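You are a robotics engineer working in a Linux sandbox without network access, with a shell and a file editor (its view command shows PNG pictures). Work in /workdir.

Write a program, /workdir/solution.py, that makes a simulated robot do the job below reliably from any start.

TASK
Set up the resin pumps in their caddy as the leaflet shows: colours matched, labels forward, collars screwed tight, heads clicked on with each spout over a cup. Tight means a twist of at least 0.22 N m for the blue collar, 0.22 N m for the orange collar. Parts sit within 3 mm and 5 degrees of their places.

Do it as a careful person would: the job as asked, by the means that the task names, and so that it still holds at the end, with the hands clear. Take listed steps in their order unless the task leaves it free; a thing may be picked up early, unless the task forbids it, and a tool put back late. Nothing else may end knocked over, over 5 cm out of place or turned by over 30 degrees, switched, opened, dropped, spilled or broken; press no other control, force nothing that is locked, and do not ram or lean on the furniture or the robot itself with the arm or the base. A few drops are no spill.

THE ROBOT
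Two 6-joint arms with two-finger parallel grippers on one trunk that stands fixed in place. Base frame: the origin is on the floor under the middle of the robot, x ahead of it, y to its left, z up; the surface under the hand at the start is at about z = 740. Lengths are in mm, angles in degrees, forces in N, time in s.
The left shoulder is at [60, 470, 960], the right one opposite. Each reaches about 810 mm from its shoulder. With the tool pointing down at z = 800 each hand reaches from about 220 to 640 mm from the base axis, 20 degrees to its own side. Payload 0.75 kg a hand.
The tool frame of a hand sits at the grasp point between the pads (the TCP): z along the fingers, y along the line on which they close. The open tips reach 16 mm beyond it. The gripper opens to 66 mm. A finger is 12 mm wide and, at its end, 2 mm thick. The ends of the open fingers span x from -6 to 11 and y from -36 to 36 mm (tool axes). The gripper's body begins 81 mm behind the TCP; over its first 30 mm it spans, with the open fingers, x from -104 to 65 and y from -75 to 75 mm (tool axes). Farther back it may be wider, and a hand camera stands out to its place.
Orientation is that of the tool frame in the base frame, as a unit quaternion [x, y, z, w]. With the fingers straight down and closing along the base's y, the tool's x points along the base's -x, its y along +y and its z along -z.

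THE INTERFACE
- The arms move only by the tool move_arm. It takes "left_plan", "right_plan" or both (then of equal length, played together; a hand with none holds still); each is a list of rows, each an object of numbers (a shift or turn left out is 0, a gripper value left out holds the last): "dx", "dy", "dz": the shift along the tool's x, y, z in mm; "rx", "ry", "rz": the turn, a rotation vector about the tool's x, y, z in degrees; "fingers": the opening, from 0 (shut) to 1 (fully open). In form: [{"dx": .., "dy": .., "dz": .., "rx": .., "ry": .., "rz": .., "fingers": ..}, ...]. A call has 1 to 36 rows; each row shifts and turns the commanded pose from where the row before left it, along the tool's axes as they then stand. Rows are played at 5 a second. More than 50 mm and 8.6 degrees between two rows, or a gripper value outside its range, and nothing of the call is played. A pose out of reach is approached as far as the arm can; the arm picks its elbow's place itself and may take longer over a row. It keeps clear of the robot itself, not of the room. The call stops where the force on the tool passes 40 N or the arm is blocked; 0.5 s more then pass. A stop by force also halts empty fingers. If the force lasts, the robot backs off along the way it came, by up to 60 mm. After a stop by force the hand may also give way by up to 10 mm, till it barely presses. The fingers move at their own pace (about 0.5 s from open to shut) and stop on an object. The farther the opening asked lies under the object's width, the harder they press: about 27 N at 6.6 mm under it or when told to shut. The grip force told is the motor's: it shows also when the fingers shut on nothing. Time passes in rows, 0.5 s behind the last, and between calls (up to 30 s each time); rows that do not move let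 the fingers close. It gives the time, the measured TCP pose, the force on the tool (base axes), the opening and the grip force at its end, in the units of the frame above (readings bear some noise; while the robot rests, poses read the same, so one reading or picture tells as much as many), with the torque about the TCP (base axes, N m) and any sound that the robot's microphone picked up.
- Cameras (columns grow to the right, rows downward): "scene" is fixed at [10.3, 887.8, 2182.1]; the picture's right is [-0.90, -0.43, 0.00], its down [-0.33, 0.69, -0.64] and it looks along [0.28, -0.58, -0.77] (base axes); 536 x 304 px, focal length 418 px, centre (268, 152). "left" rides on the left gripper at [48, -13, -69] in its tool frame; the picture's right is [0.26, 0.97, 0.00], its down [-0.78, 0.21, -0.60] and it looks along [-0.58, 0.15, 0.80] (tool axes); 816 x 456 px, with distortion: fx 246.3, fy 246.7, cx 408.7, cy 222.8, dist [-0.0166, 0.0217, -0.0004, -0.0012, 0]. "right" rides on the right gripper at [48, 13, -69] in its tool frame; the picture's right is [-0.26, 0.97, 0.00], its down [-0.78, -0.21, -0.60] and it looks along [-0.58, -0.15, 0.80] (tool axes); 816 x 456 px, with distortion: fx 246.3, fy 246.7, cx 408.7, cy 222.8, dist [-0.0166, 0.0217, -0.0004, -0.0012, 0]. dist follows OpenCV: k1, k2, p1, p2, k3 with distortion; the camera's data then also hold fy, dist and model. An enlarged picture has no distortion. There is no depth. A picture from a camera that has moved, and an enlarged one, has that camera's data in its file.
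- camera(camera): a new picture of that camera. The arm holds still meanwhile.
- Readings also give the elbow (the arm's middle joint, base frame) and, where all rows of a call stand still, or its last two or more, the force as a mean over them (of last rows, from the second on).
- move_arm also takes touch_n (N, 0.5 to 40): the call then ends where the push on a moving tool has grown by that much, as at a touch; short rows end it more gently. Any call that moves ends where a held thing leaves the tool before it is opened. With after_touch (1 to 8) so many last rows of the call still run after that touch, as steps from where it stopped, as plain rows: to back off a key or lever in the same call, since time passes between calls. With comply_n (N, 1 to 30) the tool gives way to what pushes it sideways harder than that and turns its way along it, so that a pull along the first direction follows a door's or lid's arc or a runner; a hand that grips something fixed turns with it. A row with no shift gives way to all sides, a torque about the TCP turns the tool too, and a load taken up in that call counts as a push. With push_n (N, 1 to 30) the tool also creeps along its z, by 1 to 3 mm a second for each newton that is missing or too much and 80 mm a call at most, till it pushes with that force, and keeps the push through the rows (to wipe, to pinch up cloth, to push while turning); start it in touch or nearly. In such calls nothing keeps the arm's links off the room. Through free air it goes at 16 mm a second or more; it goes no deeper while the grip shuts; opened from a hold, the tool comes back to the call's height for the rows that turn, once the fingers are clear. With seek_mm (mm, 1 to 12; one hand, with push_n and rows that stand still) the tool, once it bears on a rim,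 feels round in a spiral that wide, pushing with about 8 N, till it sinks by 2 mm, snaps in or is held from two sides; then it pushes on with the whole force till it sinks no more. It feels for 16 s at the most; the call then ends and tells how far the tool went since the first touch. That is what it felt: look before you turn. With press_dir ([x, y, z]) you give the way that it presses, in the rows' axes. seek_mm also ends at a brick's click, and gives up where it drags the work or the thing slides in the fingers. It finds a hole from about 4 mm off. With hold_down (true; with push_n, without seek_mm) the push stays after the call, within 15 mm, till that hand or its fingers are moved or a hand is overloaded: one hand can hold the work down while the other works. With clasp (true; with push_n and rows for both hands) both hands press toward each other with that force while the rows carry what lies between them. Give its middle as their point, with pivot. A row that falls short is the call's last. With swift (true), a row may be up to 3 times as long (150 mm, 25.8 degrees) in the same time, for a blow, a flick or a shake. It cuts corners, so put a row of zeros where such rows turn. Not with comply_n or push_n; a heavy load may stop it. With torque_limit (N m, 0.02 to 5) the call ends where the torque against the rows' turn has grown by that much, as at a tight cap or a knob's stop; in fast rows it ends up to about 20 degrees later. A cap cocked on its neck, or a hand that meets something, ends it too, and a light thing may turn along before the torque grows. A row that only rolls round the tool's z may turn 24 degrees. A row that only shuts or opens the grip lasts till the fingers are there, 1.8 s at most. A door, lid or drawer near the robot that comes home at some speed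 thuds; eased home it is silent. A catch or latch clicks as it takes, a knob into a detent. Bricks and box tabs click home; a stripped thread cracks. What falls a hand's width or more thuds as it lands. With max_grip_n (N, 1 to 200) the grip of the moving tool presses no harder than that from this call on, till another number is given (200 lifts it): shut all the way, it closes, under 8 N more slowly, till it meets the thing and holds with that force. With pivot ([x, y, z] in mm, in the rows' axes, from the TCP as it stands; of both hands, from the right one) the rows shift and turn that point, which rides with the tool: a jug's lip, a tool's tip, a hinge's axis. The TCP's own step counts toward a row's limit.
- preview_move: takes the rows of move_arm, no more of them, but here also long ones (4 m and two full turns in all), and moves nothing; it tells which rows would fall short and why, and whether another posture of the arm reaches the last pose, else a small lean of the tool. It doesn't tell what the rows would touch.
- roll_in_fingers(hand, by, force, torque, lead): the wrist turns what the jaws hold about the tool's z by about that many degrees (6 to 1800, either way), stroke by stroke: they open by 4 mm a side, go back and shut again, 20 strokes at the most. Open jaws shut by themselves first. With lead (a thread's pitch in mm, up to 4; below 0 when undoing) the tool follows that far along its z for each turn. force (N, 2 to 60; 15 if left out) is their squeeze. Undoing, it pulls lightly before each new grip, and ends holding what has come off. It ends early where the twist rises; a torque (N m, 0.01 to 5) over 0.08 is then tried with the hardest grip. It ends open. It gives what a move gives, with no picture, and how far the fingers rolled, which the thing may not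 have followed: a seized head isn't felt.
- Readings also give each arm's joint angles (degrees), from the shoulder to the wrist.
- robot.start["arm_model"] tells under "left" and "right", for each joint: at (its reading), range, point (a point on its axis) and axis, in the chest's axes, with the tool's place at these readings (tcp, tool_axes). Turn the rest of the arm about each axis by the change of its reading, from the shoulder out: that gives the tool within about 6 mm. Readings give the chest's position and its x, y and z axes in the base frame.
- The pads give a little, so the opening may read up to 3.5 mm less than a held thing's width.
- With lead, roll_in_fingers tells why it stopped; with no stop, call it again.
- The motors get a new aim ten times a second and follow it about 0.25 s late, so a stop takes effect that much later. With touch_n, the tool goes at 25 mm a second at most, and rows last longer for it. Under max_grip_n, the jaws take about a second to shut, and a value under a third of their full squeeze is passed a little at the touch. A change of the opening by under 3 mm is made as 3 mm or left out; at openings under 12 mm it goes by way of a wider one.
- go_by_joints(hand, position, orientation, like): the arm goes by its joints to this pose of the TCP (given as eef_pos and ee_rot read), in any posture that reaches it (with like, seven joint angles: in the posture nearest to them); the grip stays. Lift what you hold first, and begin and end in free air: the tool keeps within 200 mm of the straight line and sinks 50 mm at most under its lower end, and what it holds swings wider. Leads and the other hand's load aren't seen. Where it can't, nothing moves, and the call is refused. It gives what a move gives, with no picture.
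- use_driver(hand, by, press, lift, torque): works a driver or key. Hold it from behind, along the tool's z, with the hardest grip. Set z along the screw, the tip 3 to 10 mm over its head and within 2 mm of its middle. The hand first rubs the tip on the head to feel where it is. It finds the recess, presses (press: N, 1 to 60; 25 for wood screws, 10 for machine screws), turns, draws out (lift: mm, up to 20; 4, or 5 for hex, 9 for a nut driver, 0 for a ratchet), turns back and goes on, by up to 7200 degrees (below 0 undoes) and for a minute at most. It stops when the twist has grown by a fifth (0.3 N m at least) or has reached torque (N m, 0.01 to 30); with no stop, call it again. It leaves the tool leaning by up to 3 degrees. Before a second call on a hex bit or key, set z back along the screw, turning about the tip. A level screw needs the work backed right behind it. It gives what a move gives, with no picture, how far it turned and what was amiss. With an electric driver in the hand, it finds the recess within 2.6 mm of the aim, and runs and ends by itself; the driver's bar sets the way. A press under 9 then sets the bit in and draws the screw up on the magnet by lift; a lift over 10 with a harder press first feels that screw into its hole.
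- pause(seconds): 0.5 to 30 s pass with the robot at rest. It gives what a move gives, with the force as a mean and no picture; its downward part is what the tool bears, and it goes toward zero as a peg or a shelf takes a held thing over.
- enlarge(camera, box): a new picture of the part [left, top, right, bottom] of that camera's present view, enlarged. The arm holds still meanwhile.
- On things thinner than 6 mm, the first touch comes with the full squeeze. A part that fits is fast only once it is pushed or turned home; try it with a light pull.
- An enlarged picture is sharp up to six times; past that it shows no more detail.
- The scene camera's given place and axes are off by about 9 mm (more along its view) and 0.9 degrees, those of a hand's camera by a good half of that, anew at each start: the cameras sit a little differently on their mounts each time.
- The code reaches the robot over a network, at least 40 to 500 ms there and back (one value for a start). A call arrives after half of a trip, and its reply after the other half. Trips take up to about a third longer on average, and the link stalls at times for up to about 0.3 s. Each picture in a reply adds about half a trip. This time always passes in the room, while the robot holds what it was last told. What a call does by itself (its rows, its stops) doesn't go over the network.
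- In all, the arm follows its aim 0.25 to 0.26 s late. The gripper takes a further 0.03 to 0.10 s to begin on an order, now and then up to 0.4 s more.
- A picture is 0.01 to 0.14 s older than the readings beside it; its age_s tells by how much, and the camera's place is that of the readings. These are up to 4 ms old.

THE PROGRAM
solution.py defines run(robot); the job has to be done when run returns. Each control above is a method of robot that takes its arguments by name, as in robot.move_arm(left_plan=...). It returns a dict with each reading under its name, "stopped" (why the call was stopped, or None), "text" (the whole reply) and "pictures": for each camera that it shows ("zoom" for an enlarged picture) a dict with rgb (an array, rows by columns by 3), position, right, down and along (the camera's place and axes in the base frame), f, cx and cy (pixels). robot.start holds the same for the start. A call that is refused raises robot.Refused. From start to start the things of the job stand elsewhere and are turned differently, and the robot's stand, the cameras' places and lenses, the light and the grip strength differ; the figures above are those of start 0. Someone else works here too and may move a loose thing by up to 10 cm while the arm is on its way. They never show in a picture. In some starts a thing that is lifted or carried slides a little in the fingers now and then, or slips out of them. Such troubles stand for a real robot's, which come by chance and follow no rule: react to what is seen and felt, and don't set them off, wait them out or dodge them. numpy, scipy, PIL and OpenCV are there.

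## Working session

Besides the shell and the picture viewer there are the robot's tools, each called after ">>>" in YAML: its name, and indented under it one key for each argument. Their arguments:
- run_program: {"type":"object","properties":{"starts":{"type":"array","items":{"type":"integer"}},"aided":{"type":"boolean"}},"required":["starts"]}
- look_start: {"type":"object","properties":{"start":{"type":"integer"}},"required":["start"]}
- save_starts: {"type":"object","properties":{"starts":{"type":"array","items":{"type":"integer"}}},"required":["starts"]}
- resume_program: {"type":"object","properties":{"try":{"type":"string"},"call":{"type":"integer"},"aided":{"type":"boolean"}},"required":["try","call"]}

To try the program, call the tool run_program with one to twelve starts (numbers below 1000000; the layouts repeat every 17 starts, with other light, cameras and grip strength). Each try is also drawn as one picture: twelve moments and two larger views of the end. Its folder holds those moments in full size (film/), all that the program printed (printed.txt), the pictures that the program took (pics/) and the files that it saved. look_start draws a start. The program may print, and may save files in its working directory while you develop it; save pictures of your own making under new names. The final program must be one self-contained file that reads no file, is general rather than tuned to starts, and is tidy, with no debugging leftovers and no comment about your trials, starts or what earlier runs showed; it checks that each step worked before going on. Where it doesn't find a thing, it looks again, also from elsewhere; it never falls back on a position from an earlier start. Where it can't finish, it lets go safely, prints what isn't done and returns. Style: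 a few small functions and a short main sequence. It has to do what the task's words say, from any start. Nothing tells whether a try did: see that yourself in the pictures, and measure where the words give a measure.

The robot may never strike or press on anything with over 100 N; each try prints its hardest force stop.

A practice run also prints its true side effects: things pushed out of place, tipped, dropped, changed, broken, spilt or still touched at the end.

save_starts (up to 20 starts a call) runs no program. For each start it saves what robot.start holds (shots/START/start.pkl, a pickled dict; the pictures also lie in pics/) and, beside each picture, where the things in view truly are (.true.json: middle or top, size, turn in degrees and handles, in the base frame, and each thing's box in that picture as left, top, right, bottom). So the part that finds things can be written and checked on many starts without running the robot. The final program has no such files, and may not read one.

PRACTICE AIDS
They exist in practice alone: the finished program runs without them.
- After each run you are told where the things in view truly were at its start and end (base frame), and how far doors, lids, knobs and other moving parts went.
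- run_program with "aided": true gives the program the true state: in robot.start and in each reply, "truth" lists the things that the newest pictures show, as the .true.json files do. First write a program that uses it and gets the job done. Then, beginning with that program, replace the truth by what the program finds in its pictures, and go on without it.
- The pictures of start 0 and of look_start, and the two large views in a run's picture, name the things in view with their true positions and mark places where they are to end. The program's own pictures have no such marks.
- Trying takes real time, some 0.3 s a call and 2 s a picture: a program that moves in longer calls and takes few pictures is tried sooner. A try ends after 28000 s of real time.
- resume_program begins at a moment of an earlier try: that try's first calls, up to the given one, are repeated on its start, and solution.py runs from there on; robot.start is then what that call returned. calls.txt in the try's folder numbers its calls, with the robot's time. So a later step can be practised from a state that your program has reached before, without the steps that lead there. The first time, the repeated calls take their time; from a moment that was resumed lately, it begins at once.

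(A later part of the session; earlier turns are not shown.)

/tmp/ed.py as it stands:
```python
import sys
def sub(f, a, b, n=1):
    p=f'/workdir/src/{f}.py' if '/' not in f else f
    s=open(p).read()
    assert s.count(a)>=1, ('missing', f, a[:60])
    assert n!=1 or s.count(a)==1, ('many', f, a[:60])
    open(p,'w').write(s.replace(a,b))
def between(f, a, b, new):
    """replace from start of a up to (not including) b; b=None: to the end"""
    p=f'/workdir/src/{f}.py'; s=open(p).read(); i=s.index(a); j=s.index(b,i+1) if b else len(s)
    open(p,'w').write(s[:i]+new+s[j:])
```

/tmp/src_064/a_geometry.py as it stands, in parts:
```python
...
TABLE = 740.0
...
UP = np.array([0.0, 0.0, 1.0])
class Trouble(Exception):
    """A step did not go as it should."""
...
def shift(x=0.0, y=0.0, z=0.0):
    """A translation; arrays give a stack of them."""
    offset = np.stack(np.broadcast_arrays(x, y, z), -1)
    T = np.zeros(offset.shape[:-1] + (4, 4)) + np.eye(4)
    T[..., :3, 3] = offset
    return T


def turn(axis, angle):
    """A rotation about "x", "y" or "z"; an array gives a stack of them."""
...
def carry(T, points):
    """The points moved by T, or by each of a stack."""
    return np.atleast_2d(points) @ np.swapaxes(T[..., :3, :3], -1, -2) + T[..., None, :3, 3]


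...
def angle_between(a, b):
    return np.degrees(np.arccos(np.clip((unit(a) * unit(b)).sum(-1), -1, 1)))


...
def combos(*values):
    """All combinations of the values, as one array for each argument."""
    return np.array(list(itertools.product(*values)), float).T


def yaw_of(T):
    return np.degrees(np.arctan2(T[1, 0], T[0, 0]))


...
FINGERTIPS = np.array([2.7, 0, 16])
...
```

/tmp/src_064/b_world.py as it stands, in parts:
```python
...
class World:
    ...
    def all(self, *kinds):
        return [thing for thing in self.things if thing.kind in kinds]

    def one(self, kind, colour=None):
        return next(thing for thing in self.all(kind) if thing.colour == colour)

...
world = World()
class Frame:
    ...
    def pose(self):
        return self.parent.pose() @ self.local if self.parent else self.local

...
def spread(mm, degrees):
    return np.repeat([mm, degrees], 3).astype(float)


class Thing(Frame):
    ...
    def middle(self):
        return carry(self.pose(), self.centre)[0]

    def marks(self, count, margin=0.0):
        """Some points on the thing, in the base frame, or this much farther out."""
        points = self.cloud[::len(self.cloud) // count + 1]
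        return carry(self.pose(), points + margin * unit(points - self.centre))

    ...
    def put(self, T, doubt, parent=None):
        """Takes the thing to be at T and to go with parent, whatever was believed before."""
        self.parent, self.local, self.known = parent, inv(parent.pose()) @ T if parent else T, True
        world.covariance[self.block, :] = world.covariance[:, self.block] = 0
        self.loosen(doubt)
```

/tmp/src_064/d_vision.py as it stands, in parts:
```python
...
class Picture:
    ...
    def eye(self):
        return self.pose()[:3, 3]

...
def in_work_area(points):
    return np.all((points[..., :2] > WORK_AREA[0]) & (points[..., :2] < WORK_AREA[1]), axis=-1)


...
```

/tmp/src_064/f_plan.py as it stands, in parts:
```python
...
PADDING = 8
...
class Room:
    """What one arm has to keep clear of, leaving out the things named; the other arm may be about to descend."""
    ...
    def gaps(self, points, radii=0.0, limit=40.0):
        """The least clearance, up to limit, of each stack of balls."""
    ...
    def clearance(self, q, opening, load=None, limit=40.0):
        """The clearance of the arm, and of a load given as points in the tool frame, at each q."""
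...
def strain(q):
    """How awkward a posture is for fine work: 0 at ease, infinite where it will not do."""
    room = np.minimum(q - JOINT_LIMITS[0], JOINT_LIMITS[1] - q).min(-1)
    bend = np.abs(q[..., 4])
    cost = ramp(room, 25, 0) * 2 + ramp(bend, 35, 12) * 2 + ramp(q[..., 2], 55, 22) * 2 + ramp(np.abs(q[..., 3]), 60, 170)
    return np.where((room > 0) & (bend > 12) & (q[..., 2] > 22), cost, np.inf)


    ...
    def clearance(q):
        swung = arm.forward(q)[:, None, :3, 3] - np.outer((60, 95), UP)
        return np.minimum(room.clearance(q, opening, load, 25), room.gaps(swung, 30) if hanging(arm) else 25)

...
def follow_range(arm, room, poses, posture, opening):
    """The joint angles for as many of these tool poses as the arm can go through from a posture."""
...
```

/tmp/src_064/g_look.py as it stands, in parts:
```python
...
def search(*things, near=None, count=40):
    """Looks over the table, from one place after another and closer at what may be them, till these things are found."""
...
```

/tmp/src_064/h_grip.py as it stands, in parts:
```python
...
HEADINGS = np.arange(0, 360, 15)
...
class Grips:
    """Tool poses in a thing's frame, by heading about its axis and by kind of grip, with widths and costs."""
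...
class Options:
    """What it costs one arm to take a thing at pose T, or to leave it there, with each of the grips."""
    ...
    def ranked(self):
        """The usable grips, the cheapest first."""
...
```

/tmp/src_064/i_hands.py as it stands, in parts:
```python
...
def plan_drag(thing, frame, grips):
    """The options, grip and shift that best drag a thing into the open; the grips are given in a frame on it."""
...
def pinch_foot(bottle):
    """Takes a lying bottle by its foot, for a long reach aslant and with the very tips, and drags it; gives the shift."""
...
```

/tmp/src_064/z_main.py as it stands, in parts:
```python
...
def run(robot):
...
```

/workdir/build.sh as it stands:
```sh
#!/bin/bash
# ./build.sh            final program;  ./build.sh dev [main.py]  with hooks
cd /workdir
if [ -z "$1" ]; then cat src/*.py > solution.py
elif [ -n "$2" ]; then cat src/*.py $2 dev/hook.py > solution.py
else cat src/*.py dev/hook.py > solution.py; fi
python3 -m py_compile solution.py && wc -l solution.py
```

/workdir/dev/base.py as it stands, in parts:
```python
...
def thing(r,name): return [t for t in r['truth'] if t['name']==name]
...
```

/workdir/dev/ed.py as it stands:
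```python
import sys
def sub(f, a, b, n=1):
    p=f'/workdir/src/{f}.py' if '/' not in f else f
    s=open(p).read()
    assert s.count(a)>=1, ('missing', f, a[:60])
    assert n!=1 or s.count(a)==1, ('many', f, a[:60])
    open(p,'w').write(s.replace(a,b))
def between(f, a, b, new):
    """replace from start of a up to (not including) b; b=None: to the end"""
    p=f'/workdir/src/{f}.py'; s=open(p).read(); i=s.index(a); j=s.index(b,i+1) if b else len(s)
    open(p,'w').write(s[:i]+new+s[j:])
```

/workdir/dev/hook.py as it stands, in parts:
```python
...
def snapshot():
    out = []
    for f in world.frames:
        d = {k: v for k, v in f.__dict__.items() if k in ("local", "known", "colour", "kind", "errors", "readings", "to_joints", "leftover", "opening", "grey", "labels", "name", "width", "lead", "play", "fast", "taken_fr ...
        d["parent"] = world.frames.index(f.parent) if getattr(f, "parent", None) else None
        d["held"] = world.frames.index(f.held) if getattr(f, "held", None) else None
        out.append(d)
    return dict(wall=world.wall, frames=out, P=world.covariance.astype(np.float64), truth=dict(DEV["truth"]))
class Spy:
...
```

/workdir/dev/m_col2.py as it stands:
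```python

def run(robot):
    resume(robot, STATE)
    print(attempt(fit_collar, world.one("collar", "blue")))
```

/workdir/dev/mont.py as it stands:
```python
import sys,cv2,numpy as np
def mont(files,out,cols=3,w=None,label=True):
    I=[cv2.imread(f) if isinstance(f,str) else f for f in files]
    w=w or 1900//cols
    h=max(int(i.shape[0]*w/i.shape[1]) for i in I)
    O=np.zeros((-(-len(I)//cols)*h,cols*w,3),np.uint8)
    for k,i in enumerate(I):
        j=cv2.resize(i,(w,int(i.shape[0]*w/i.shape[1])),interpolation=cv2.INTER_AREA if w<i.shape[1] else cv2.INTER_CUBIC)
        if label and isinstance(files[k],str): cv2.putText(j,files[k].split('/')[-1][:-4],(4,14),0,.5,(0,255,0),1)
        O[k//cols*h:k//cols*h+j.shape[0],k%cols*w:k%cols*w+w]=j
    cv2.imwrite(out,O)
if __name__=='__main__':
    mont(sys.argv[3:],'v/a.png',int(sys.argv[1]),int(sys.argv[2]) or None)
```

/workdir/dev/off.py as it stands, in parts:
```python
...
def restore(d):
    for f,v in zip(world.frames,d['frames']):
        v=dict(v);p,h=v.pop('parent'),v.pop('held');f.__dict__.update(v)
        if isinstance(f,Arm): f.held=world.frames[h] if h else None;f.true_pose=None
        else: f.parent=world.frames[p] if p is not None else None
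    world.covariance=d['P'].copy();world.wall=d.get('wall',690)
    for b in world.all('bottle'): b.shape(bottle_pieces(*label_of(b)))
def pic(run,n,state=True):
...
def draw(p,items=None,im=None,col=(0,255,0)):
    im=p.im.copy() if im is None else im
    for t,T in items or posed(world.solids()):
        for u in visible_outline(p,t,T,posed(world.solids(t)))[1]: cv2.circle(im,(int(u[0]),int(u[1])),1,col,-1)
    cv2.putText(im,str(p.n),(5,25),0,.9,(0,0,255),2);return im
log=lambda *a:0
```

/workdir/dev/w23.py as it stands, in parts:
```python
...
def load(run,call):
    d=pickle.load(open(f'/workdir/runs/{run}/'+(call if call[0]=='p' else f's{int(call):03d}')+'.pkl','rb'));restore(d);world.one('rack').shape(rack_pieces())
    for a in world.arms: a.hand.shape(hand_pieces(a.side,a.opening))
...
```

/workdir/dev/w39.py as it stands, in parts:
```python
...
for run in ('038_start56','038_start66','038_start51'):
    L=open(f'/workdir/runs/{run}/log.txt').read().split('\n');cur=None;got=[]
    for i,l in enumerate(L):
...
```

View /workdir/runs/065_start10206/film.png

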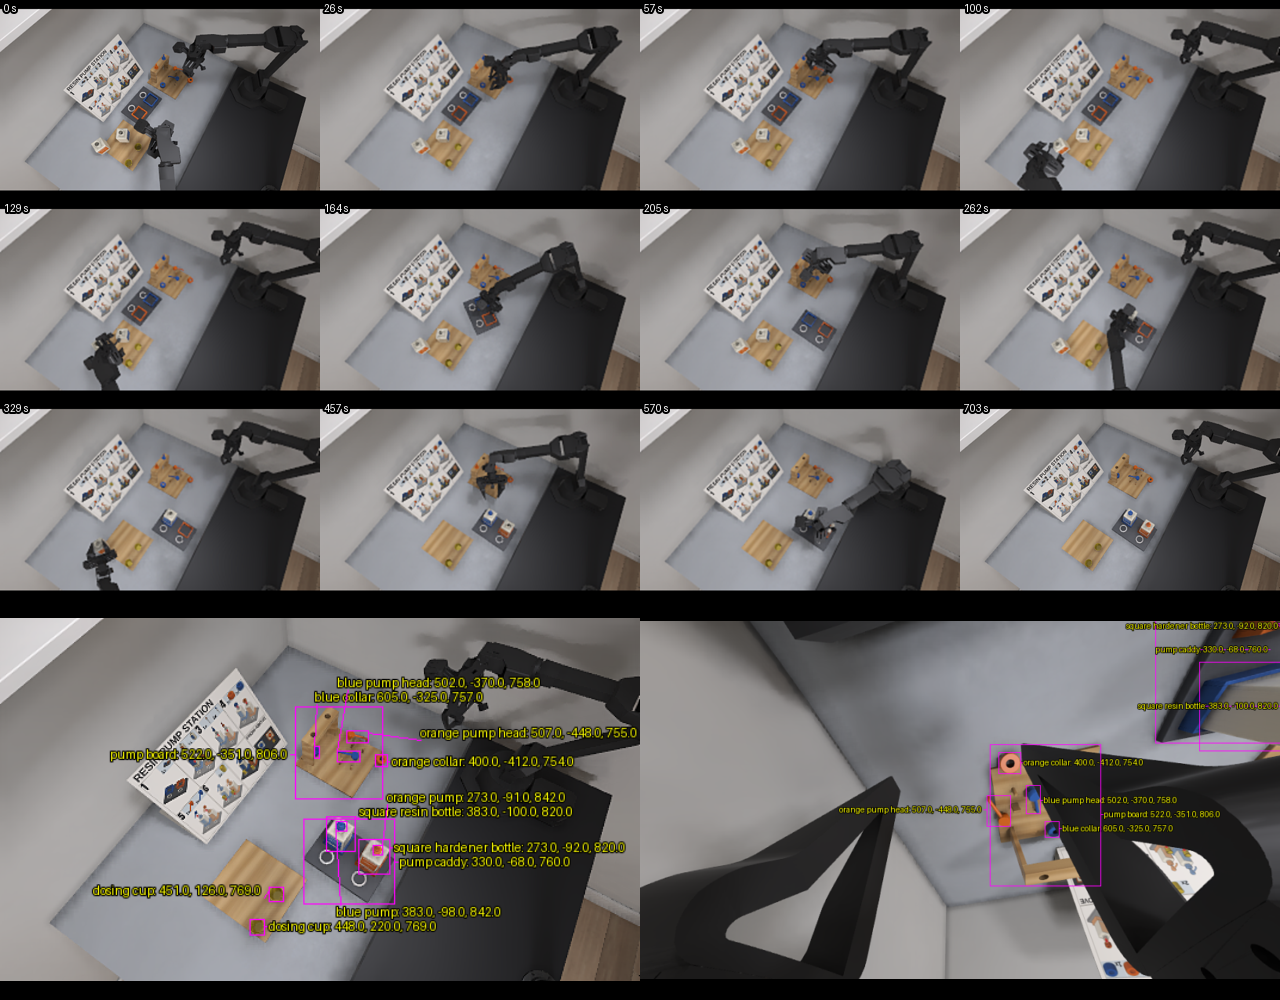

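```bash
cd /workdir; sed -n 1,140p src/c_arm.py
```

```text
# ---------------------------------------------------------------- the arms

UPPER_ARM, FOREARM, HAND = (59.55, 300.0), 300.0, 199.7
JOINT_LIMITS = np.array([[-120, -100, 6, -171, -101, -171], [120, 66, 174, 171, 122, 171]])
JOINT_PLAY = np.array([0.24, 0.65, 0.34, 0.08, 0.1, 0.25])
JOINT_STIFFNESS = np.radians([43, 265, 227, 78, 37, 10.4])
FULL_OPENING = 66.0
FLANGE = turn("y", 90)
FELL_SHORT = "out of reach"


class Arm:
    """One arm, with the errors of its joint readings as unknowns of the filter.

    Each joint has a fixed offset and one that wanders with the posture, and
    shoulder, elbow and wrist sag under the weight that they hold out.
    """
    OFFSET, WANDER, SAG = [0.8, 1.0, 1.2, 2.5, 2.5, 2.5], [0.08, 0.12, 0.12, 0.2, 0.2, 0.2], [0.5] * 3

    def __init__(self, name, side):
        self.name, self.side = name, side
        self.shoulder = np.array([60.0, 470 * side, 960])
        self.block = world.enrol(self, self.OFFSET + self.WANDER + self.SAG)
        self.errors = np.zeros(15)
        right, along = np.array([0.2555 * side, 0.9668, 0]), unit(np.array([-0.5763, 0.1523 * side, 0.8029]))
        right = unit(right - along * (along @ right))
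        self.mount = shift(47.7, -12.6 * side, -68.9)
        self.mount[:3, :3] = np.c_[right, np.cross(along, right), along]
        self.camera, self.mount_offsets = Frame(self, self.mount, (3.5, 3.5, 7, 0.5, 0.5, 0.5)), []
        self.hand = Thing("hand", hand_pieces(side, FULL_OPENING))
        self.hand.put(np.eye(4), np.zeros(6))
        self.hand.parent, self.opening = self, FULL_OPENING
        self.held = self.width = self.readings = self.grey = None
        self.play, self.lead = JOINT_PLAY, np.zeros(6)
        self.note(world.robot.start)

    def links(self, q):
        """The frames of the six joints and of the tool, at angles q or a stack of them."""
        q = np.moveaxis(q, -1, 0)
        waist = shift(*self.shoulder) @ turn("z", q[0])
        shoulder = waist @ turn("y", q[1])
        elbow = shoulder @ shift(UPPER_ARM[0], 0, UPPER_ARM[1]) @ turn("y", q[2] - 90)
        roll = elbow @ shift(FOREARM) @ turn("x", q[3])
        bend = roll @ turn("y", q[4])
        spin = bend @ turn("x", q[5])
        return waist, shoulder, elbow, roll, bend, spin, spin @ shift(HAND) @ FLANGE

    def forward(self, q):
        return self.links(q)[-1]

    def inverse(self, T, bend):
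        """The joint angles for tool poses T with the wrist bent to that side (1 or -1)."""
        x, y, z = np.moveaxis(T[..., :3, 3] - HAND * T[..., :3, 2] - self.shoulder, -1, 0)
        upper, span = np.hypot(*UPPER_ARM), np.sqrt(x * x + y * y + z * z)
        with np.errstate(invalid="ignore"):
            lift = np.arccos((upper ** 2 + span ** 2 - FOREARM ** 2) / (2 * upper * span))
            fold = np.arccos((span ** 2 - upper ** 2 - FOREARM ** 2) / (2 * upper * FOREARM))
        rise = np.arctan2(z, np.hypot(x, y)) + lift
        waist, pitch = np.degrees(np.arctan2(y, x)), np.degrees(fold - rise)
        shoulder = np.degrees(np.arctan2(*UPPER_ARM[::-1]) - rise)
        M = turn("y", -pitch) @ turn("z", -waist) @ T @ FLANGE.T
        wrist = [np.arctan2(bend * M[..., 1, 0], -bend * M[..., 2, 0]), bend * np.arccos(M[..., 0, 0].clip(-1, 1)),
                 np.arctan2(bend * M[..., 0, 1], bend * M[..., 0, 2])]
        return np.stack([waist, shoulder, pitch + 90 - shoulder, *np.degrees(wrist)], -1)

    def error_map(self, q):
        """How the unknowns make up the error of each joint reading."""
        links = self.links(q)
        lever = [(links[-1][:3, 3] - links[j][:3, 3]) @ np.cross(links[j][:3, 1], UP) for j in (1, 2, 4)]
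        sag = np.zeros((6, 3))
        sag[(1, 2, 4), (0, 1, 2)] = np.divide(lever, (600, 400, HAND))
        return np.c_[np.eye(6), np.eye(6), sag]

    def joints(self):
        """The true joint angles, as far as they are known."""
        return self.readings + self.to_joints @ self.errors

    def pose(self):
        if self.true_pose is None:
            self.true_pose = self.forward(self.joints()) @ self.leftover
        return self.true_pose

    def screws(self, at=(0, 0, 0)):
        """How a degree of each joint shifts this point and turns the tool, in base axes."""
        links = shift(*np.negative(at)) @ self.links(self.joints())
        return np.transpose([adjoint(T)[:, axis] for T, axis in zip(links, (5, 4, 4, 3, 4, 3))])

    def jacobian(self):
        J = np.zeros((6, len(world.covariance)))
        J[:, self.block] = self.screws() @ self.to_joints
        return J

    def nudge(self, step):
        self.errors, self.true_pose = self.errors + step, None

    def note(self, reply):
        """Takes in the readings of a reply."""
        angles = np.delete(reply[self.name + "_joint angles"], 2) * np.array([-self.side, 1, 1] + [-self.side, 1, -self.side])
        if self.readings is not None:
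            self.let_wander(norm(angles - self.readings))
        self.readings, self.to_joints = angles, self.error_map(angles)
        self.force, self.torque = np.array(reply[self.name + "_force"]), np.array(reply[self.name + "_ft_torque"])
        if abs(reply[self.name + "_gripper_width"] - self.opening) > 0.3:
            self.opening = reply[self.name + "_gripper_width"]
            self.hand.shape(hand_pieces(self.side, self.opening))
        T = shift(*reply[self.name + "_eef_pos"])
        T[:3, :3] = Rotation.from_quat(reply[self.name + "_ee_rot"]).as_matrix()
        self.note_pose(T)

    def note_camera(self, data):
        """Takes in the camera's place that comes with a picture, and learns which mount that assumes."""
        place = shift(*data["position"])
        place[:3, :3] = Rotation.from_matrix(np.c_[data["right"], data["down"], data["along"]]).as_matrix()
        self.mount_offsets.append(untwist(inv(self.forward(self.readings) @ self.mount) @ place))
        self.note_pose(place @ inv(self.mount @ twist(np.median(self.mount_offsets, axis=0))))

    def note_pose(self, T):
        self.leftover, self.true_pose = inv(self.forward(self.readings)) @ T, None

    def let_wander(self, travel):
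        keep, P = np.exp(-travel / 90), world.covariance
        rows = np.arange(6, 12) + self.block.start
        P[rows, :] *= keep
        P[:, rows] *= keep
        P[rows, rows] += (1 - keep ** 2) * np.square(self.WANDER)
        self.errors[6:12] *= keep

    def friction(self):
        """How far the aim must lead each joint to move it; the shoulder needs more the more it bears."""
        load = self.to_joints[1, 12] * (1.2 if self.held and self.held.kind == "bottle" else 1)
        return self.play * (1, 0.25 + 0.85 * load, 1, 1, 1, 1)

    def learn_play(self, lead, moved, short):
        """After a move: how far the aim now leads each joint, and how much lead a joint needs to turn back."""
        turned = (lead * self.lead < -self.friction() ** 2 / 2) & (norm(moved) < 15)
        self.play = self.play + 0.15 * turned * np.clip(short * np.sign(lead), -0.4, 0.4)
        self.play = np.clip(self.play, 0.6 * JOINT_PLAY, 1.6 * JOINT_PLAY)
        self.lead = np.clip(np.where(np.abs(moved) > 0.15, 2 * lead, lead + short), -self.friction(), self.friction())

    def other(self):
```

```bash
cd /workdir; cat > dev/w42.py <<'E'
from off import *
p=pic('065_start10206',116)
c=world.one('collar','blue'); rack=world.one('rack')
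print('local',(inv(rack.pose())@c.pose())[:3,3], 'leaflet',world.one('leaflet').pose()[:3,3])
arm=world.arms[1]
top=shift(*c.middle()[:2], c.marks(300)[:, 2].max() - 3)
lean, roll = combos(range(0, 91, 10), range(0, 360, 30))
tips = Grips(turn("y", 180 + lean) @ turn("z", roll) @ shift(*-FINGERTIPS), 0 * lean, lean / 20)
o=Options(arm,c,top,10,tips)
R=[]
for h,k in zip(*np.nonzero(np.isfinite(o.costs))):
    back,at,up=o.q[:,h,k]
    g=o.room.clearance(np.array([at,back,up]),20,limit=30)
    R.append((g.min(),HEADINGS[h],lean[k],roll[k],o.costs[h,k],*g))
R.sort(reverse=True)
print('tips',len(R)); print(np.array(R[:15]))
for pad in (8,0,-4):
    o=Options(arm,c,c.pose(),40,padding=pad)
    R=[]
    for h,k in zip(*np.nonzero(np.isfinite(o.costs))):
        back,at,up=o.q[:,h,k]
        g=o.room.clearance(np.array([at,back,up]),55.7,limit=30)
        T=c.pose()@o.grips.poses[h,k]
        R.append((min(g[:2]),HEADINGS[h],angle_between(T[:3,2],-UP),T[2,0],o.costs[h,k],*g))
    R.sort(reverse=True)
    print('pinch',pad,len(R)); print(np.array(R[:8]))
cv2.imwrite('/workdir/v/a.png',np.vstack([draw(pic('065_start10206',113)),draw(pic('065_start10206',116))]))
E
cd dev; python w42.py
```

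```text
local [-28.   79.4   8.5] leaflet [ 805.5 -108.   740. ]
tips 1520
[[  0.4 180.   50.  210.    3.8   1.5  21.4   0.4]
 [  0.3 165.   50.   30.    3.4   0.3  17.    0.4]
 [ -0.6 195.   50.  210.    4.2  -0.6  24.    1.4]
 [ -1.1 180.   50.  300.    3.7  -1.1  19.8   0. ]
 [ -2.2 180.   50.   30.    4.4  -0.6  20.3  -2.2]
 [ -2.3 180.   50.  270.    3.8  -2.3  19.4   3.6]
 [ -2.3 180.   50.   90.    3.8  -2.3  20.1   1.7]
 [ -2.4 165.   50.  210.    3.2  -2.4  15.4  -2.4]
 [ -2.4 180.   50.  120.    3.8  -0.5  18.8  -2.4]
 [ -2.4 165.   50.  120.    3.2  -0.2  16.1  -2.4]
 [ -2.5 180.   50.  180.    3.8  -2.5  22.2  -2.5]
 [ -2.6 195.   50.   90.    4.1  -2.6  10.9   0.4]
 [ -2.6 195.   50.  270.    4.1  -2.6  11.4   0.7]
 [ -2.8 165.   60.  210.    3.4  -2.8  11.9   2.5]
 [ -2.9 165.   50.  270.    3.2  -2.9  17.9  -0.3]]
pinch 8 647
[[ -3.8  15.   49.6  -0.8   3.   -3.8   8.  -10.9]
 [ -7.3  15.   49.6  -0.8   2.2  -7.3   5.3 -14.2]
 [ -7.6 165.   39.7   0.6   2.2  -7.6  -1.5 -12.8]
 [ -7.7 345.   39.7  -0.6   2.2  -7.7  -2.3 -11.5]
 [ -7.8 345.   49.7  -0.8   1.2  -7.8   2.7  -7.8]
 [ -7.9 300.   59.9  -0.9   2.8  -7.9  -1.7  -7.9]
 [ -8.  165.   49.7   0.8   1.1  -8.   -0.9  -8. ]
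 [ -8.1 345.   49.7  -0.8   1.1  -8.1  -0.7  -8.1]]
pinch 0 647
[[  2.8  15.   49.6  -0.8   3.    2.8  16.   -5.8]
 [  0.7  15.   49.6  -0.8   2.2   0.7  13.3  -6.2]
 [ -1.2 345.   49.7  -0.8   1.9  -1.2   4.8  -1.2]
 [ -1.7 300.   59.9  -0.9   2.8  -1.7   0.3  -1.7]
 [ -1.9 345.   49.7  -0.8   1.2  -1.9   4.7  -1.9]
 [ -2.3  15.   59.6  -0.9   0.6  -2.3  -0.6  -0.4]
 [ -2.4 315.   59.8  -0.9   2.3  -2.4   0.   -2.2]
 [ -2.5 345.   39.7  -0.6   2.2  -2.5   1.4  -3.5]]
pinch -4 647
[[  4.5  15.   49.6  -0.8   3.    4.5  20.   -1.8]
 [  2.   15.   49.6  -0.8   2.2   2.   17.3  -2.2]
 [  1.2  15.   59.6  -0.9   1.5   1.2   1.6   5.4]
 [  1.1  15.   49.6  -0.8   2.    1.1  14.8  -2. ]
 [  0.7  15.   59.6  -0.9   0.6   0.7   3.4   3. ]
 [  0.1   0.   59.6  -0.9   1.3   0.1   7.7   0.1]
 [  0.1 300.   49.9  -0.8   1.7   0.2   0.1   0.2]
 [  0.  315.   39.8  -0.6   1.7   0.1   0.    0.1]]
```

View /workdir/v/a.png

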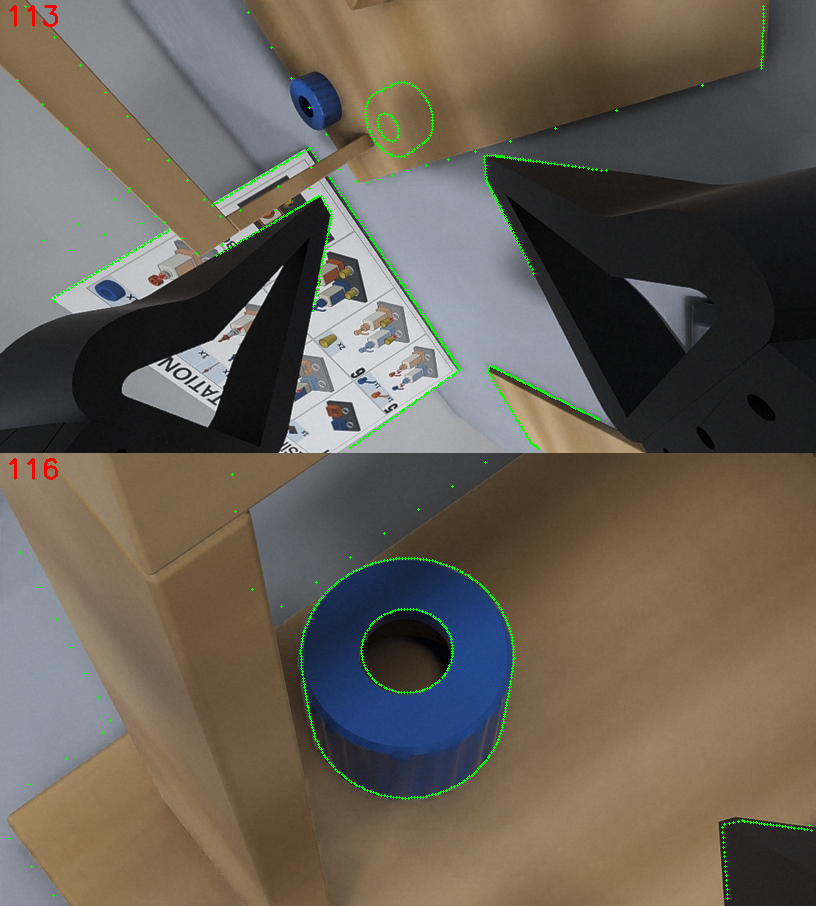

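```bash
cd /workdir; cat > /tmp/e.py <<'E'
import sys; sys.path.insert(0,'/workdir/dev')
from ed import sub, between
between('i_hands','def plan_drag(','def pinch_foot(','''def plan_drag(thing, frame, grips):
    """The options, grip and shift that best drag a thing into the open; the grips are given in a frame on it."""
    drags = turn("z", HEADINGS)[:, None] @ shift(np.arange(10, 71, 10)) @ turn("z", -HEADINGS)[:, None]
    ends, choices = carry(drags[:, -1], thing.middle())[:, 0], []
    ways = np.flatnonzero(in_work_area(ends - (60, 0, 0)))
    for padding in PADDINGS:
        for arm in world.arms:
            options = Options(arm, thing, frame, 10, grips, padding)
            distances = options.room.tree.query
            free = distances(carry(drags, thing.marks(60)))[0].min(2).sum(1) + 3 * distances(ends + 80 * UP)[0]
            for grip, way in itertools.product(itertools.islice(options.ranked(), 25), ways):
                pose, width = grips.one(grip)
                path = follow_range(arm, options.room, drags[way] @ frame @ pose, options.q[1][grip], width)
                if len(path) == len(drags[way]):
                    cost = options.costs[grip] + 2 * strain(path[-1]) - free[way] / 50
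                    choices.append((cost, options, grip, drags[way, -1]))
        if choices:
            return min(choices, key=lambda choice: choice[0])[1:]
    raise Trouble(f"no grip takes the {thing}")


''')
sub('i_hands','for padding in (PADDING, 0, -4):','for padding in PADDINGS:')
sub('f_plan','PADDING = 8\n','PADDING = 8\nPADDINGS = (PADDING, 0, -4)  # the lesser ones are for things in tight corners\n')
E
python /tmp/e.py
cat > dev/w43.py <<'E'
from off import *
import multiprocessing as mp
def drag_plan(thing):
    top = shift(*thing.middle()[:2], thing.marks(300)[:, 2].max() - 3)
    lean, roll = combos(range(0, 51, 10), range(0, 360, 30))
    tips = Grips(turn("y", 180 + lean) @ turn("z", roll) @ shift(*-FINGERTIPS), 0 * lean, lean / 20)
    o,g,d=plan_drag(thing, top, tips)
    return o.room.padding, lean[g[1]], d[:2,3].round().tolist()
def job(run):
    out=[]
    marks=sorted(glob.glob(f'/workdir/runs/{run}/s*.pkl'))
    log_=open(f'/workdir/runs/{run}/log.txt').read()
    m=re.search(r'\[\s*(\d+)[^\]]*\] >> install blue collar',log_)
    d=pickle.load(open(f'/workdir/runs/{run}/s{int(m[1]):03d}.pkl','rb'));restore(d)
    rack=world.one('rack'); rng=np.random.default_rng(int(run[-5:]))
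    for t in world.all('collar','head'):
        T0=t.pose(); n=0
        base=turn('z',yaw_of(T0))@(turn('y',9) if t.kind=='head' else np.eye(4))
        for _ in range(200):
            a,r=rng.uniform(0,6.283),rng.uniform(50,100)
            T=shift(T0[0,3]+r*np.cos(a),T0[1,3]+r*np.sin(a),0)@base
            loc=carry(inv(rack.pose())@T,t.corners)
            on=(np.abs(loc[:,:2])<(100,110)).all(1)
            if 0.02<on.mean()<0.7: continue
            T=shift(z=TABLE+8*(on.mean()>0.5)-carry(T,t.corners)[:,2].min())@T
            t.put(T,spread(1,1))
            pts=carry(shift(z=4)@T,t.cloud)
            room=Room(world.arms[1],t,world.arms[0].hand)
            if room.gaps(pts[pts[:,2]>T[2,3]+8])<4: continue
            res=None
            for pad in PADDINGS:
                if any(next(Options(arm,t,T,40,padding=pad).ranked(),None) for arm in world.arms): res=('pinch',pad);break
            if not res:
                try: res=('drag',*drag_plan(t))
                except Trouble: res=('NONE',)
            out.append((run,str(t),(inv(rack.pose())@T)[:2,3].round().tolist(),T[:2,3].round().tolist(),res));n+=1
            if n==6: break
        t.put(T0,spread(1,1))
    return out
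runs=[os.path.basename(r) for g in sys.argv[1:] for r in sorted(glob.glob('/workdir/runs/'+g))]
with mp.Pool(2) as P: R=sum(P.map(job,runs,1),[])
pickle.dump(R,open('/tmp/moved.pkl','wb'))
import collections
print(collections.Counter((r[1].split()[1],*r[4][:2]) for r in R))
for r in R:
    if r[4][0]=='NONE' or r[4][0]=='drag' and r[4][1]<8: print(r)
E
cd dev; time OMP_NUM_THREADS=1 timeout 570 python w43.py '065_*' | sed 's/np.float64//g'
```

```text
Counter({('head', 'pinch', 8): 133, ('collar', 'pinch', 8): 129, ('head', 'drag', 8): 5, ('collar', 'pinch', 0): 4, ('collar', 'drag', 0): 4, ('head', 'pinch', 0): 4, ('collar', 'drag', -4): 3, ('collar', 'pinch', -4): 2, ('collar', 'NONE'): 2, ('head', 'pinch', -4): 1, ('head', 'drag', -4): 1})
('065_start10201', 'blue collar', [28.0, 102.0], [560.0, -413.0], ('drag', -4, (50.0), [-70.0, 0.0]))
('065_start10202', 'blue collar', [15.0, 98.0], [663.0, -374.0], ('drag', -4, (50.0), [-35.0, 61.0]))
('065_start10205', 'blue collar', [-28.0, 77.0], [564.0, -329.0], ('drag', 0, (50.0), [-61.0, 35.0]))
('065_start10205', 'orange collar', [5.0, 85.0], [572.0, -363.0], ('drag', 0, (50.0), [-49.0, 49.0]))
('065_start10205', 'orange collar', [47.0, 140.0], [628.0, -403.0], ('drag', 0, (40.0), [18.0, -68.0]))
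('065_start10207', 'blue collar', [-42.0, 151.0], [662.0, -309.0], ('NONE',))
('065_start10207', 'blue collar', [-52.0, 153.0], [663.0, -299.0], ('NONE',))
('065_start10210', 'blue collar', [-36.0, 63.0], [572.0, -327.0], ('drag', 0, (50.0), [-68.0, 18.0]))
('065_start10211', 'orange collar', [8.0, 95.0], [616.0, -355.0], ('drag', -4, (50.0), [-68.0, -18.0]))
('065_start10211', 'orange head', [30.0, 155.0], [679.0, -373.0], ('drag', -4, (40.0), [-18.0, -68.0]))
real	1m34.623s
user	2m47.281s
sys	0m0.408s
```

```bash
cd /workdir; dev/mkres 065_start10206 327 dev/m_col2.py
```

```text
2657 solution.py
```

>>> resume_program:
  try: "065_start10206"
  call: 327
  aided: true

```text
start 10206: the program ran to its end; ended at 796 s after 116 calls; force stops 0; side effects: none; picture: runs/066_start10206/film.png
truly, at the start (base frame, mm): pump caddy middle [576.0, -98.0, 760.0], turned 84.0 degrees; square resin bottle middle [550.0, 118.0, 812.0], turned -60.0 degrees; blue pump middle [595.0, -391.0, 830.0], turned -93.0 degrees; dosing cup middle [451.0, 126.0, 769.0], turned 10.0 degrees; square hardener bottle middle [617.0, 224.0, 812.0], turned -111.0 degrees; orange pump middle [599.0, -311.0, 830.0], turned -93.0 degrees; dosing cup middle [448.0, 220.0, 769.0], turned -8.0 degrees; blue collar middle [535.0, -282.0, 757.0], turned -93.0 degrees; blue pump head middle [501.0, -366.0, 758.0], turned 99.0 degrees; orange collar middle [400.0, -409.0, 754.0], turned -21.0 degrees; orange pump head middle [506.0, -443.0, 755.0], turned -63.0 degrees; pump board middle [522.0, -347.0, 806.0], turned -93.0 degrees; bottle board middle [517.0, 140.0, 744.0], turned -92.0 degrees
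truly, at the end (base frame, mm): pump caddy middle [330.0, -68.0, 760.0], turned 176.0 degrees; square resin bottle middle [383.0, -99.0, 820.0], turned 175.0 degrees; blue pump middle [383.0, -100.0, 842.0], turned -62.0 degrees; dosing cup middle [451.0, 126.0, 769.0], turned 10.0 degrees; square hardener bottle middle [273.0, -92.0, 820.0], turned 176.0 degrees; orange pump middle [273.0, -91.0, 842.0], turned -62.0 degrees; dosing cup middle [448.0, 220.0, 769.0], turned -8.0 degrees; blue collar middle [383.0, -99.0, 880.0], turned -48.0 degrees; blue pump head middle [502.0, -370.0, 758.0], turned 100.0 degrees; orange pump head middle [507.0, -448.0, 755.0], turned -64.0 degrees; pump board middle [522.0, -351.0, 806.0], turned -92.0 degrees; bottle board middle [517.0, 140.0, 744.0], turned -92.0 degrees; leaflet middle [804.0, -104.0, 873.0], turned -92.0 degrees
True
```

```bash
cd /workdir; cat runs/066_start10206/printed.txt; dev/lg 066_start10206 0 70| grep -v "fine\|PIC\|pump q\|bottle q" | head -90
```

```text
True
[0] >> install blue collar blue
[0] >> locate blue collar 1
[1] right 14 [490.0, -244.1, 803.3] F [-7.3, -5.0, 3.4] w 66.0 
[2] << refit 0
[4] right 16 [507.3, -330.2, 861.7] F [9.9, 0.5, -3.9] w 66.0 
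[5] << refit 0
[6] blue collar q 0.99 seen 1.00 chi 0 [-1.1 -5.4 0.9] tilt 1/0 yaw -0/-91
[7] blue collar q 0.99 seen 1.00 chi 17 [-0.7 -5.3 1.2] tilt 1/0 yaw -1/-91
[7] SITS blue collar [317. -128.7 0.9 0. ]
[7] >> plan_transfer blue collar 8
[7] << plan none
[7] >> plan_transfer blue collar 0
[7] << plan none
[7] >> plan_transfer blue collar -4
[7] << plan none
[7] >> draw_out blue collar
[8] right 22 [375.5, -249.6, 867.8] F [5.4, 3.7, -3.0] w 6.0 right hand out of reach, approached as far as the arm can: row 14 (row 14: the arm can't take that pose from 
[8] preview every row is in reach
[9] right 4 [412.9, -254.8, 898.8] F [4.3, 1.9, -2.7] w 6.0 
[10] right 7 [553.8, -325.0, 802.7] F [-7.3, -2.5, 3.7] w 6.0 
[11] right 5 [559.2, -320.0, 810.5] F [-0.1, -1.3, -5.3] w 6.0 
[12] right 3 [558.0, -321.0, 811.1] F [7.7, 3.3, -5.6] w 6.0 
[13] blue collar q 0.95 seen 1.00 chi 1 [-1.2 -4.9 0.7] tilt 0/0 yaw -0/-91
[14] right 6 [573.3, -321.7, 792.9] F [-7.1, -2.0, 4.2] w 6.0 
[15] blue collar q 0.92 seen 0.92 chi 0 [-1.2 -4.8 0.7] tilt 0/0 yaw -0/-91
[16] right 4 [591.8, -319.9, 787.2] F [-7.9, -0.4, 4.3] w 6.0 
[17] right 3 [591.6, -320.1, 784.5] F [-5.1, -1.3, 4.8] w 6.0 
[18] right 3 [592.2, -320.2, 783.7] F [-5.5, -1.3, 5.7] w 6.0 
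[19] right 3 [592.6, -320.4, 783.0] F [-4.1, -1.0, 6.7] w 6.0 
[20] right 3 [594.0, -320.1, 782.5] F [-6.9, -1.8, 8.9] w 6.0 
[21] right 4 [594.9, -320.5, 782.6] F [-7.0, -1.6, 4.3] w 6.0 
[21] << ease_down 11.6
[22] right 3 [596.6, -319.8, 782.4] F [-7.7, -1.3, 9.7] w 6.0 
[23] right 12 [530.7, -303.0, 783.1] F [6.4, 2.1, -3.0] w 6.0 
[24] right 4 [527.1, -302.9, 790.8] F [5.2, 1.5, -6.4] w 6.0 
[24] >> let_go right 0
[25] right 2 [525.9, -303.3, 789.7] F [4.8, 1.0, -5.8] w 0.0 
[26] right 6 [491.5, -303.6, 820.5] F [5.9, 1.4, -6.9] w 0.0 
[26] >> locate blue collar 1
[27] right 22 [503.0, -283.2, 821.9] F [-7.1, -4.9, 2.0] w 65.8 
[28] blue collar q 0.93 seen 1.00 chi 0 [-0.5 -2. 1.2] tilt 0/0 yaw -1/-86
[28] SITS blue collar [261. -128.8 0.1 0. ]
[28] >> plan_transfer blue collar 8
[28] << plan 4.8 right w35.7 h345 lean20 at[-3.3 0.9 19.4] None [385.6 -101.9 879.9] cpu 6.0
[28] >> pick_up blue collar 
[29] right 21 [523.2, -296.2, 811.1] F [-8.4, -4.4, 2.3] w 55.9 
[30] blue collar q 0.98 seen 1.00 chi 1 [-0.8 -2.8 0.9] tilt 0/0 yaw -1/-86
[31] right 4 [529.3, -301.0, 794.0] F [-8.5, -3.0, 3.5] w 55.9 
[32] blue collar q 0.98 seen 1.00 chi 2 [-0.5 -2.8 0.8] tilt 0/0 yaw -1/-86
[33] right 5 [536.5, -303.7, 771.9] F [-8.0, -2.2, 4.1] w 55.9 
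[34] right 3 [538.0, -303.0, 769.7] F [-7.0, -2.0, 4.4] w 55.9 
[35] right 2 {'max_grip_n': 200} [538.2, -302.6, 769.1] F [-3.9, -1.3, 1.9] w 34.5 
[36] right 8 [536.7, -303.9, 807.4] F [-1.0, 0.2, -5.6] w 34.5 
[37] blue collar q 0.92 seen 0.96 chi 0 [-0.7 -3.3 1. ] tilt 1/0 yaw -1/-86
[37] >> set_down right 
[38] right 16 [381.7, -95.5, 950.8] F [-6.0, -10.9, -1.2] w 34.5 
[39] blue collar q 0.97 seen 0.92 chi 0 [1. -1.3 1. ] tilt 1/1 yaw -47/-134
[39] >> call_watcher right 
[40] left 15 [425.3, 21.1, 906.2] F [-8.1, 5.8, 3.1] w 66.0 
[41] blue collar q 0.98 seen 0.91 chi 0 [1.2 -1.5 1.1] tilt 1/1 yaw -47/-134
[42] blue collar q 0.90 seen 0.79 chi 2 [1.4 -1.3 0.7] tilt 1/1 yaw -47/-134
[42] SITS vague blue collar [0. 0.4 0. ]
[43] right 3 [383.8, -94.0, 953.9] F [-6.4, -8.4, -0.8] w 34.5 
[44] blue collar q 0.98 seen 0.91 chi 0 [1.7 -2.1 0.8] tilt 1/0 yaw -48/-134
[45] blue collar q 0.89 seen 0.79 chi 1 [1.7 -2.1 0.8] tilt 1/0 yaw -48/-134
[46] right 5 [383.3, -93.1, 936.4] F [0.2, -0.6, 2.7] w 34.5 
[47] blue collar q 0.96 seen 0.83 chi 0 [2.5 -2.3 0.5] tilt 0/0 yaw -48/-135
[48] blue collar q 0.96 seen 0.72 chi 2 [2.3 -2.2 0.3] tilt 0/0 yaw -48/-135
[49] right 4 [384.0, -94.4, 917.7] F [1.3, 0.9, 3.5] w 34.5 
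[50] right 3 [382.4, -93.0, 915.4] F [-7.2, -11.6, -2.1] w 34.5 
[51] blue collar q 0.97 seen 0.70 chi 0 [2.6 -2.4 0.4] tilt 1/0 yaw -48/-135
[52] blue collar q 0.93 seen 0.52 chi 2 [2.6 -2.2 0.5] tilt 1/0 yaw -48/-135
[53] right 3 [382.9, -91.9, 913.3] F [-3.9, -5.7, 1.2] w 34.5 
[54] right 3 [382.6, -92.4, 911.3] F [-3.9, -6.5, -0.1] w 34.5 
[55] right 3 [382.5, -92.5, 908.6] F [-5.1, -6.9, 0.6] w 34.5 
[56] right 3 [382.8, -93.0, 905.3] F [-5.9, -9.1, -0.6] w 34.5 
[57] right 3 [382.8, -92.5, 902.1] F [-7.1, -12.9, -0.5] w 34.5 
[58] right 3 [383.2, -91.3, 901.5] F [-2.5, -3.9, 2.2] w 34.3 
[59] right 3 [382.7, -92.4, 901.2] F [-5.1, -9.9, 3.2] w 34.3 
[60] right 3 [382.8, -92.1, 901.2] F [-3.3, -5.3, 7.8] w 34.3 
[61] right 4 [382.4, -91.7, 901.2] F [2.8, 5.5, 6.8] w 34.3 
[61] << ease_down 0.7
[62] left 15 [261.7, 477.8, 1001.4] F [6.1, -0.4, 1.6] w 66.0 
[62] >> let_go right 54.5
[63] right 2 [382.8, -90.5, 900.7] F [0.2, 0.4, 1.2] w 54.3 
[64] right 6 [376.5, -78.4, 942.5] F [-7.5, -13.3, -2.8] w 54.3 
[64] >> locate blue collar 1
[65] right 6 [394.3, -108.7, 962.7] F [9.9, 11.4, 2.0] w 66.0 
[66] blue collar q 0.95 seen 0.94 chi 1 [2.3 -3. 1.1] tilt 0/0 yaw -49/-137
[66] SITS blue collar [0.4 1.4 0.5 -0. ]
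```

```bash
cd /workdir; rm -rf /tmp/src_066; cp -r src /tmp/src_066; ./build.sh dev
```

```text
2650 solution.py
```

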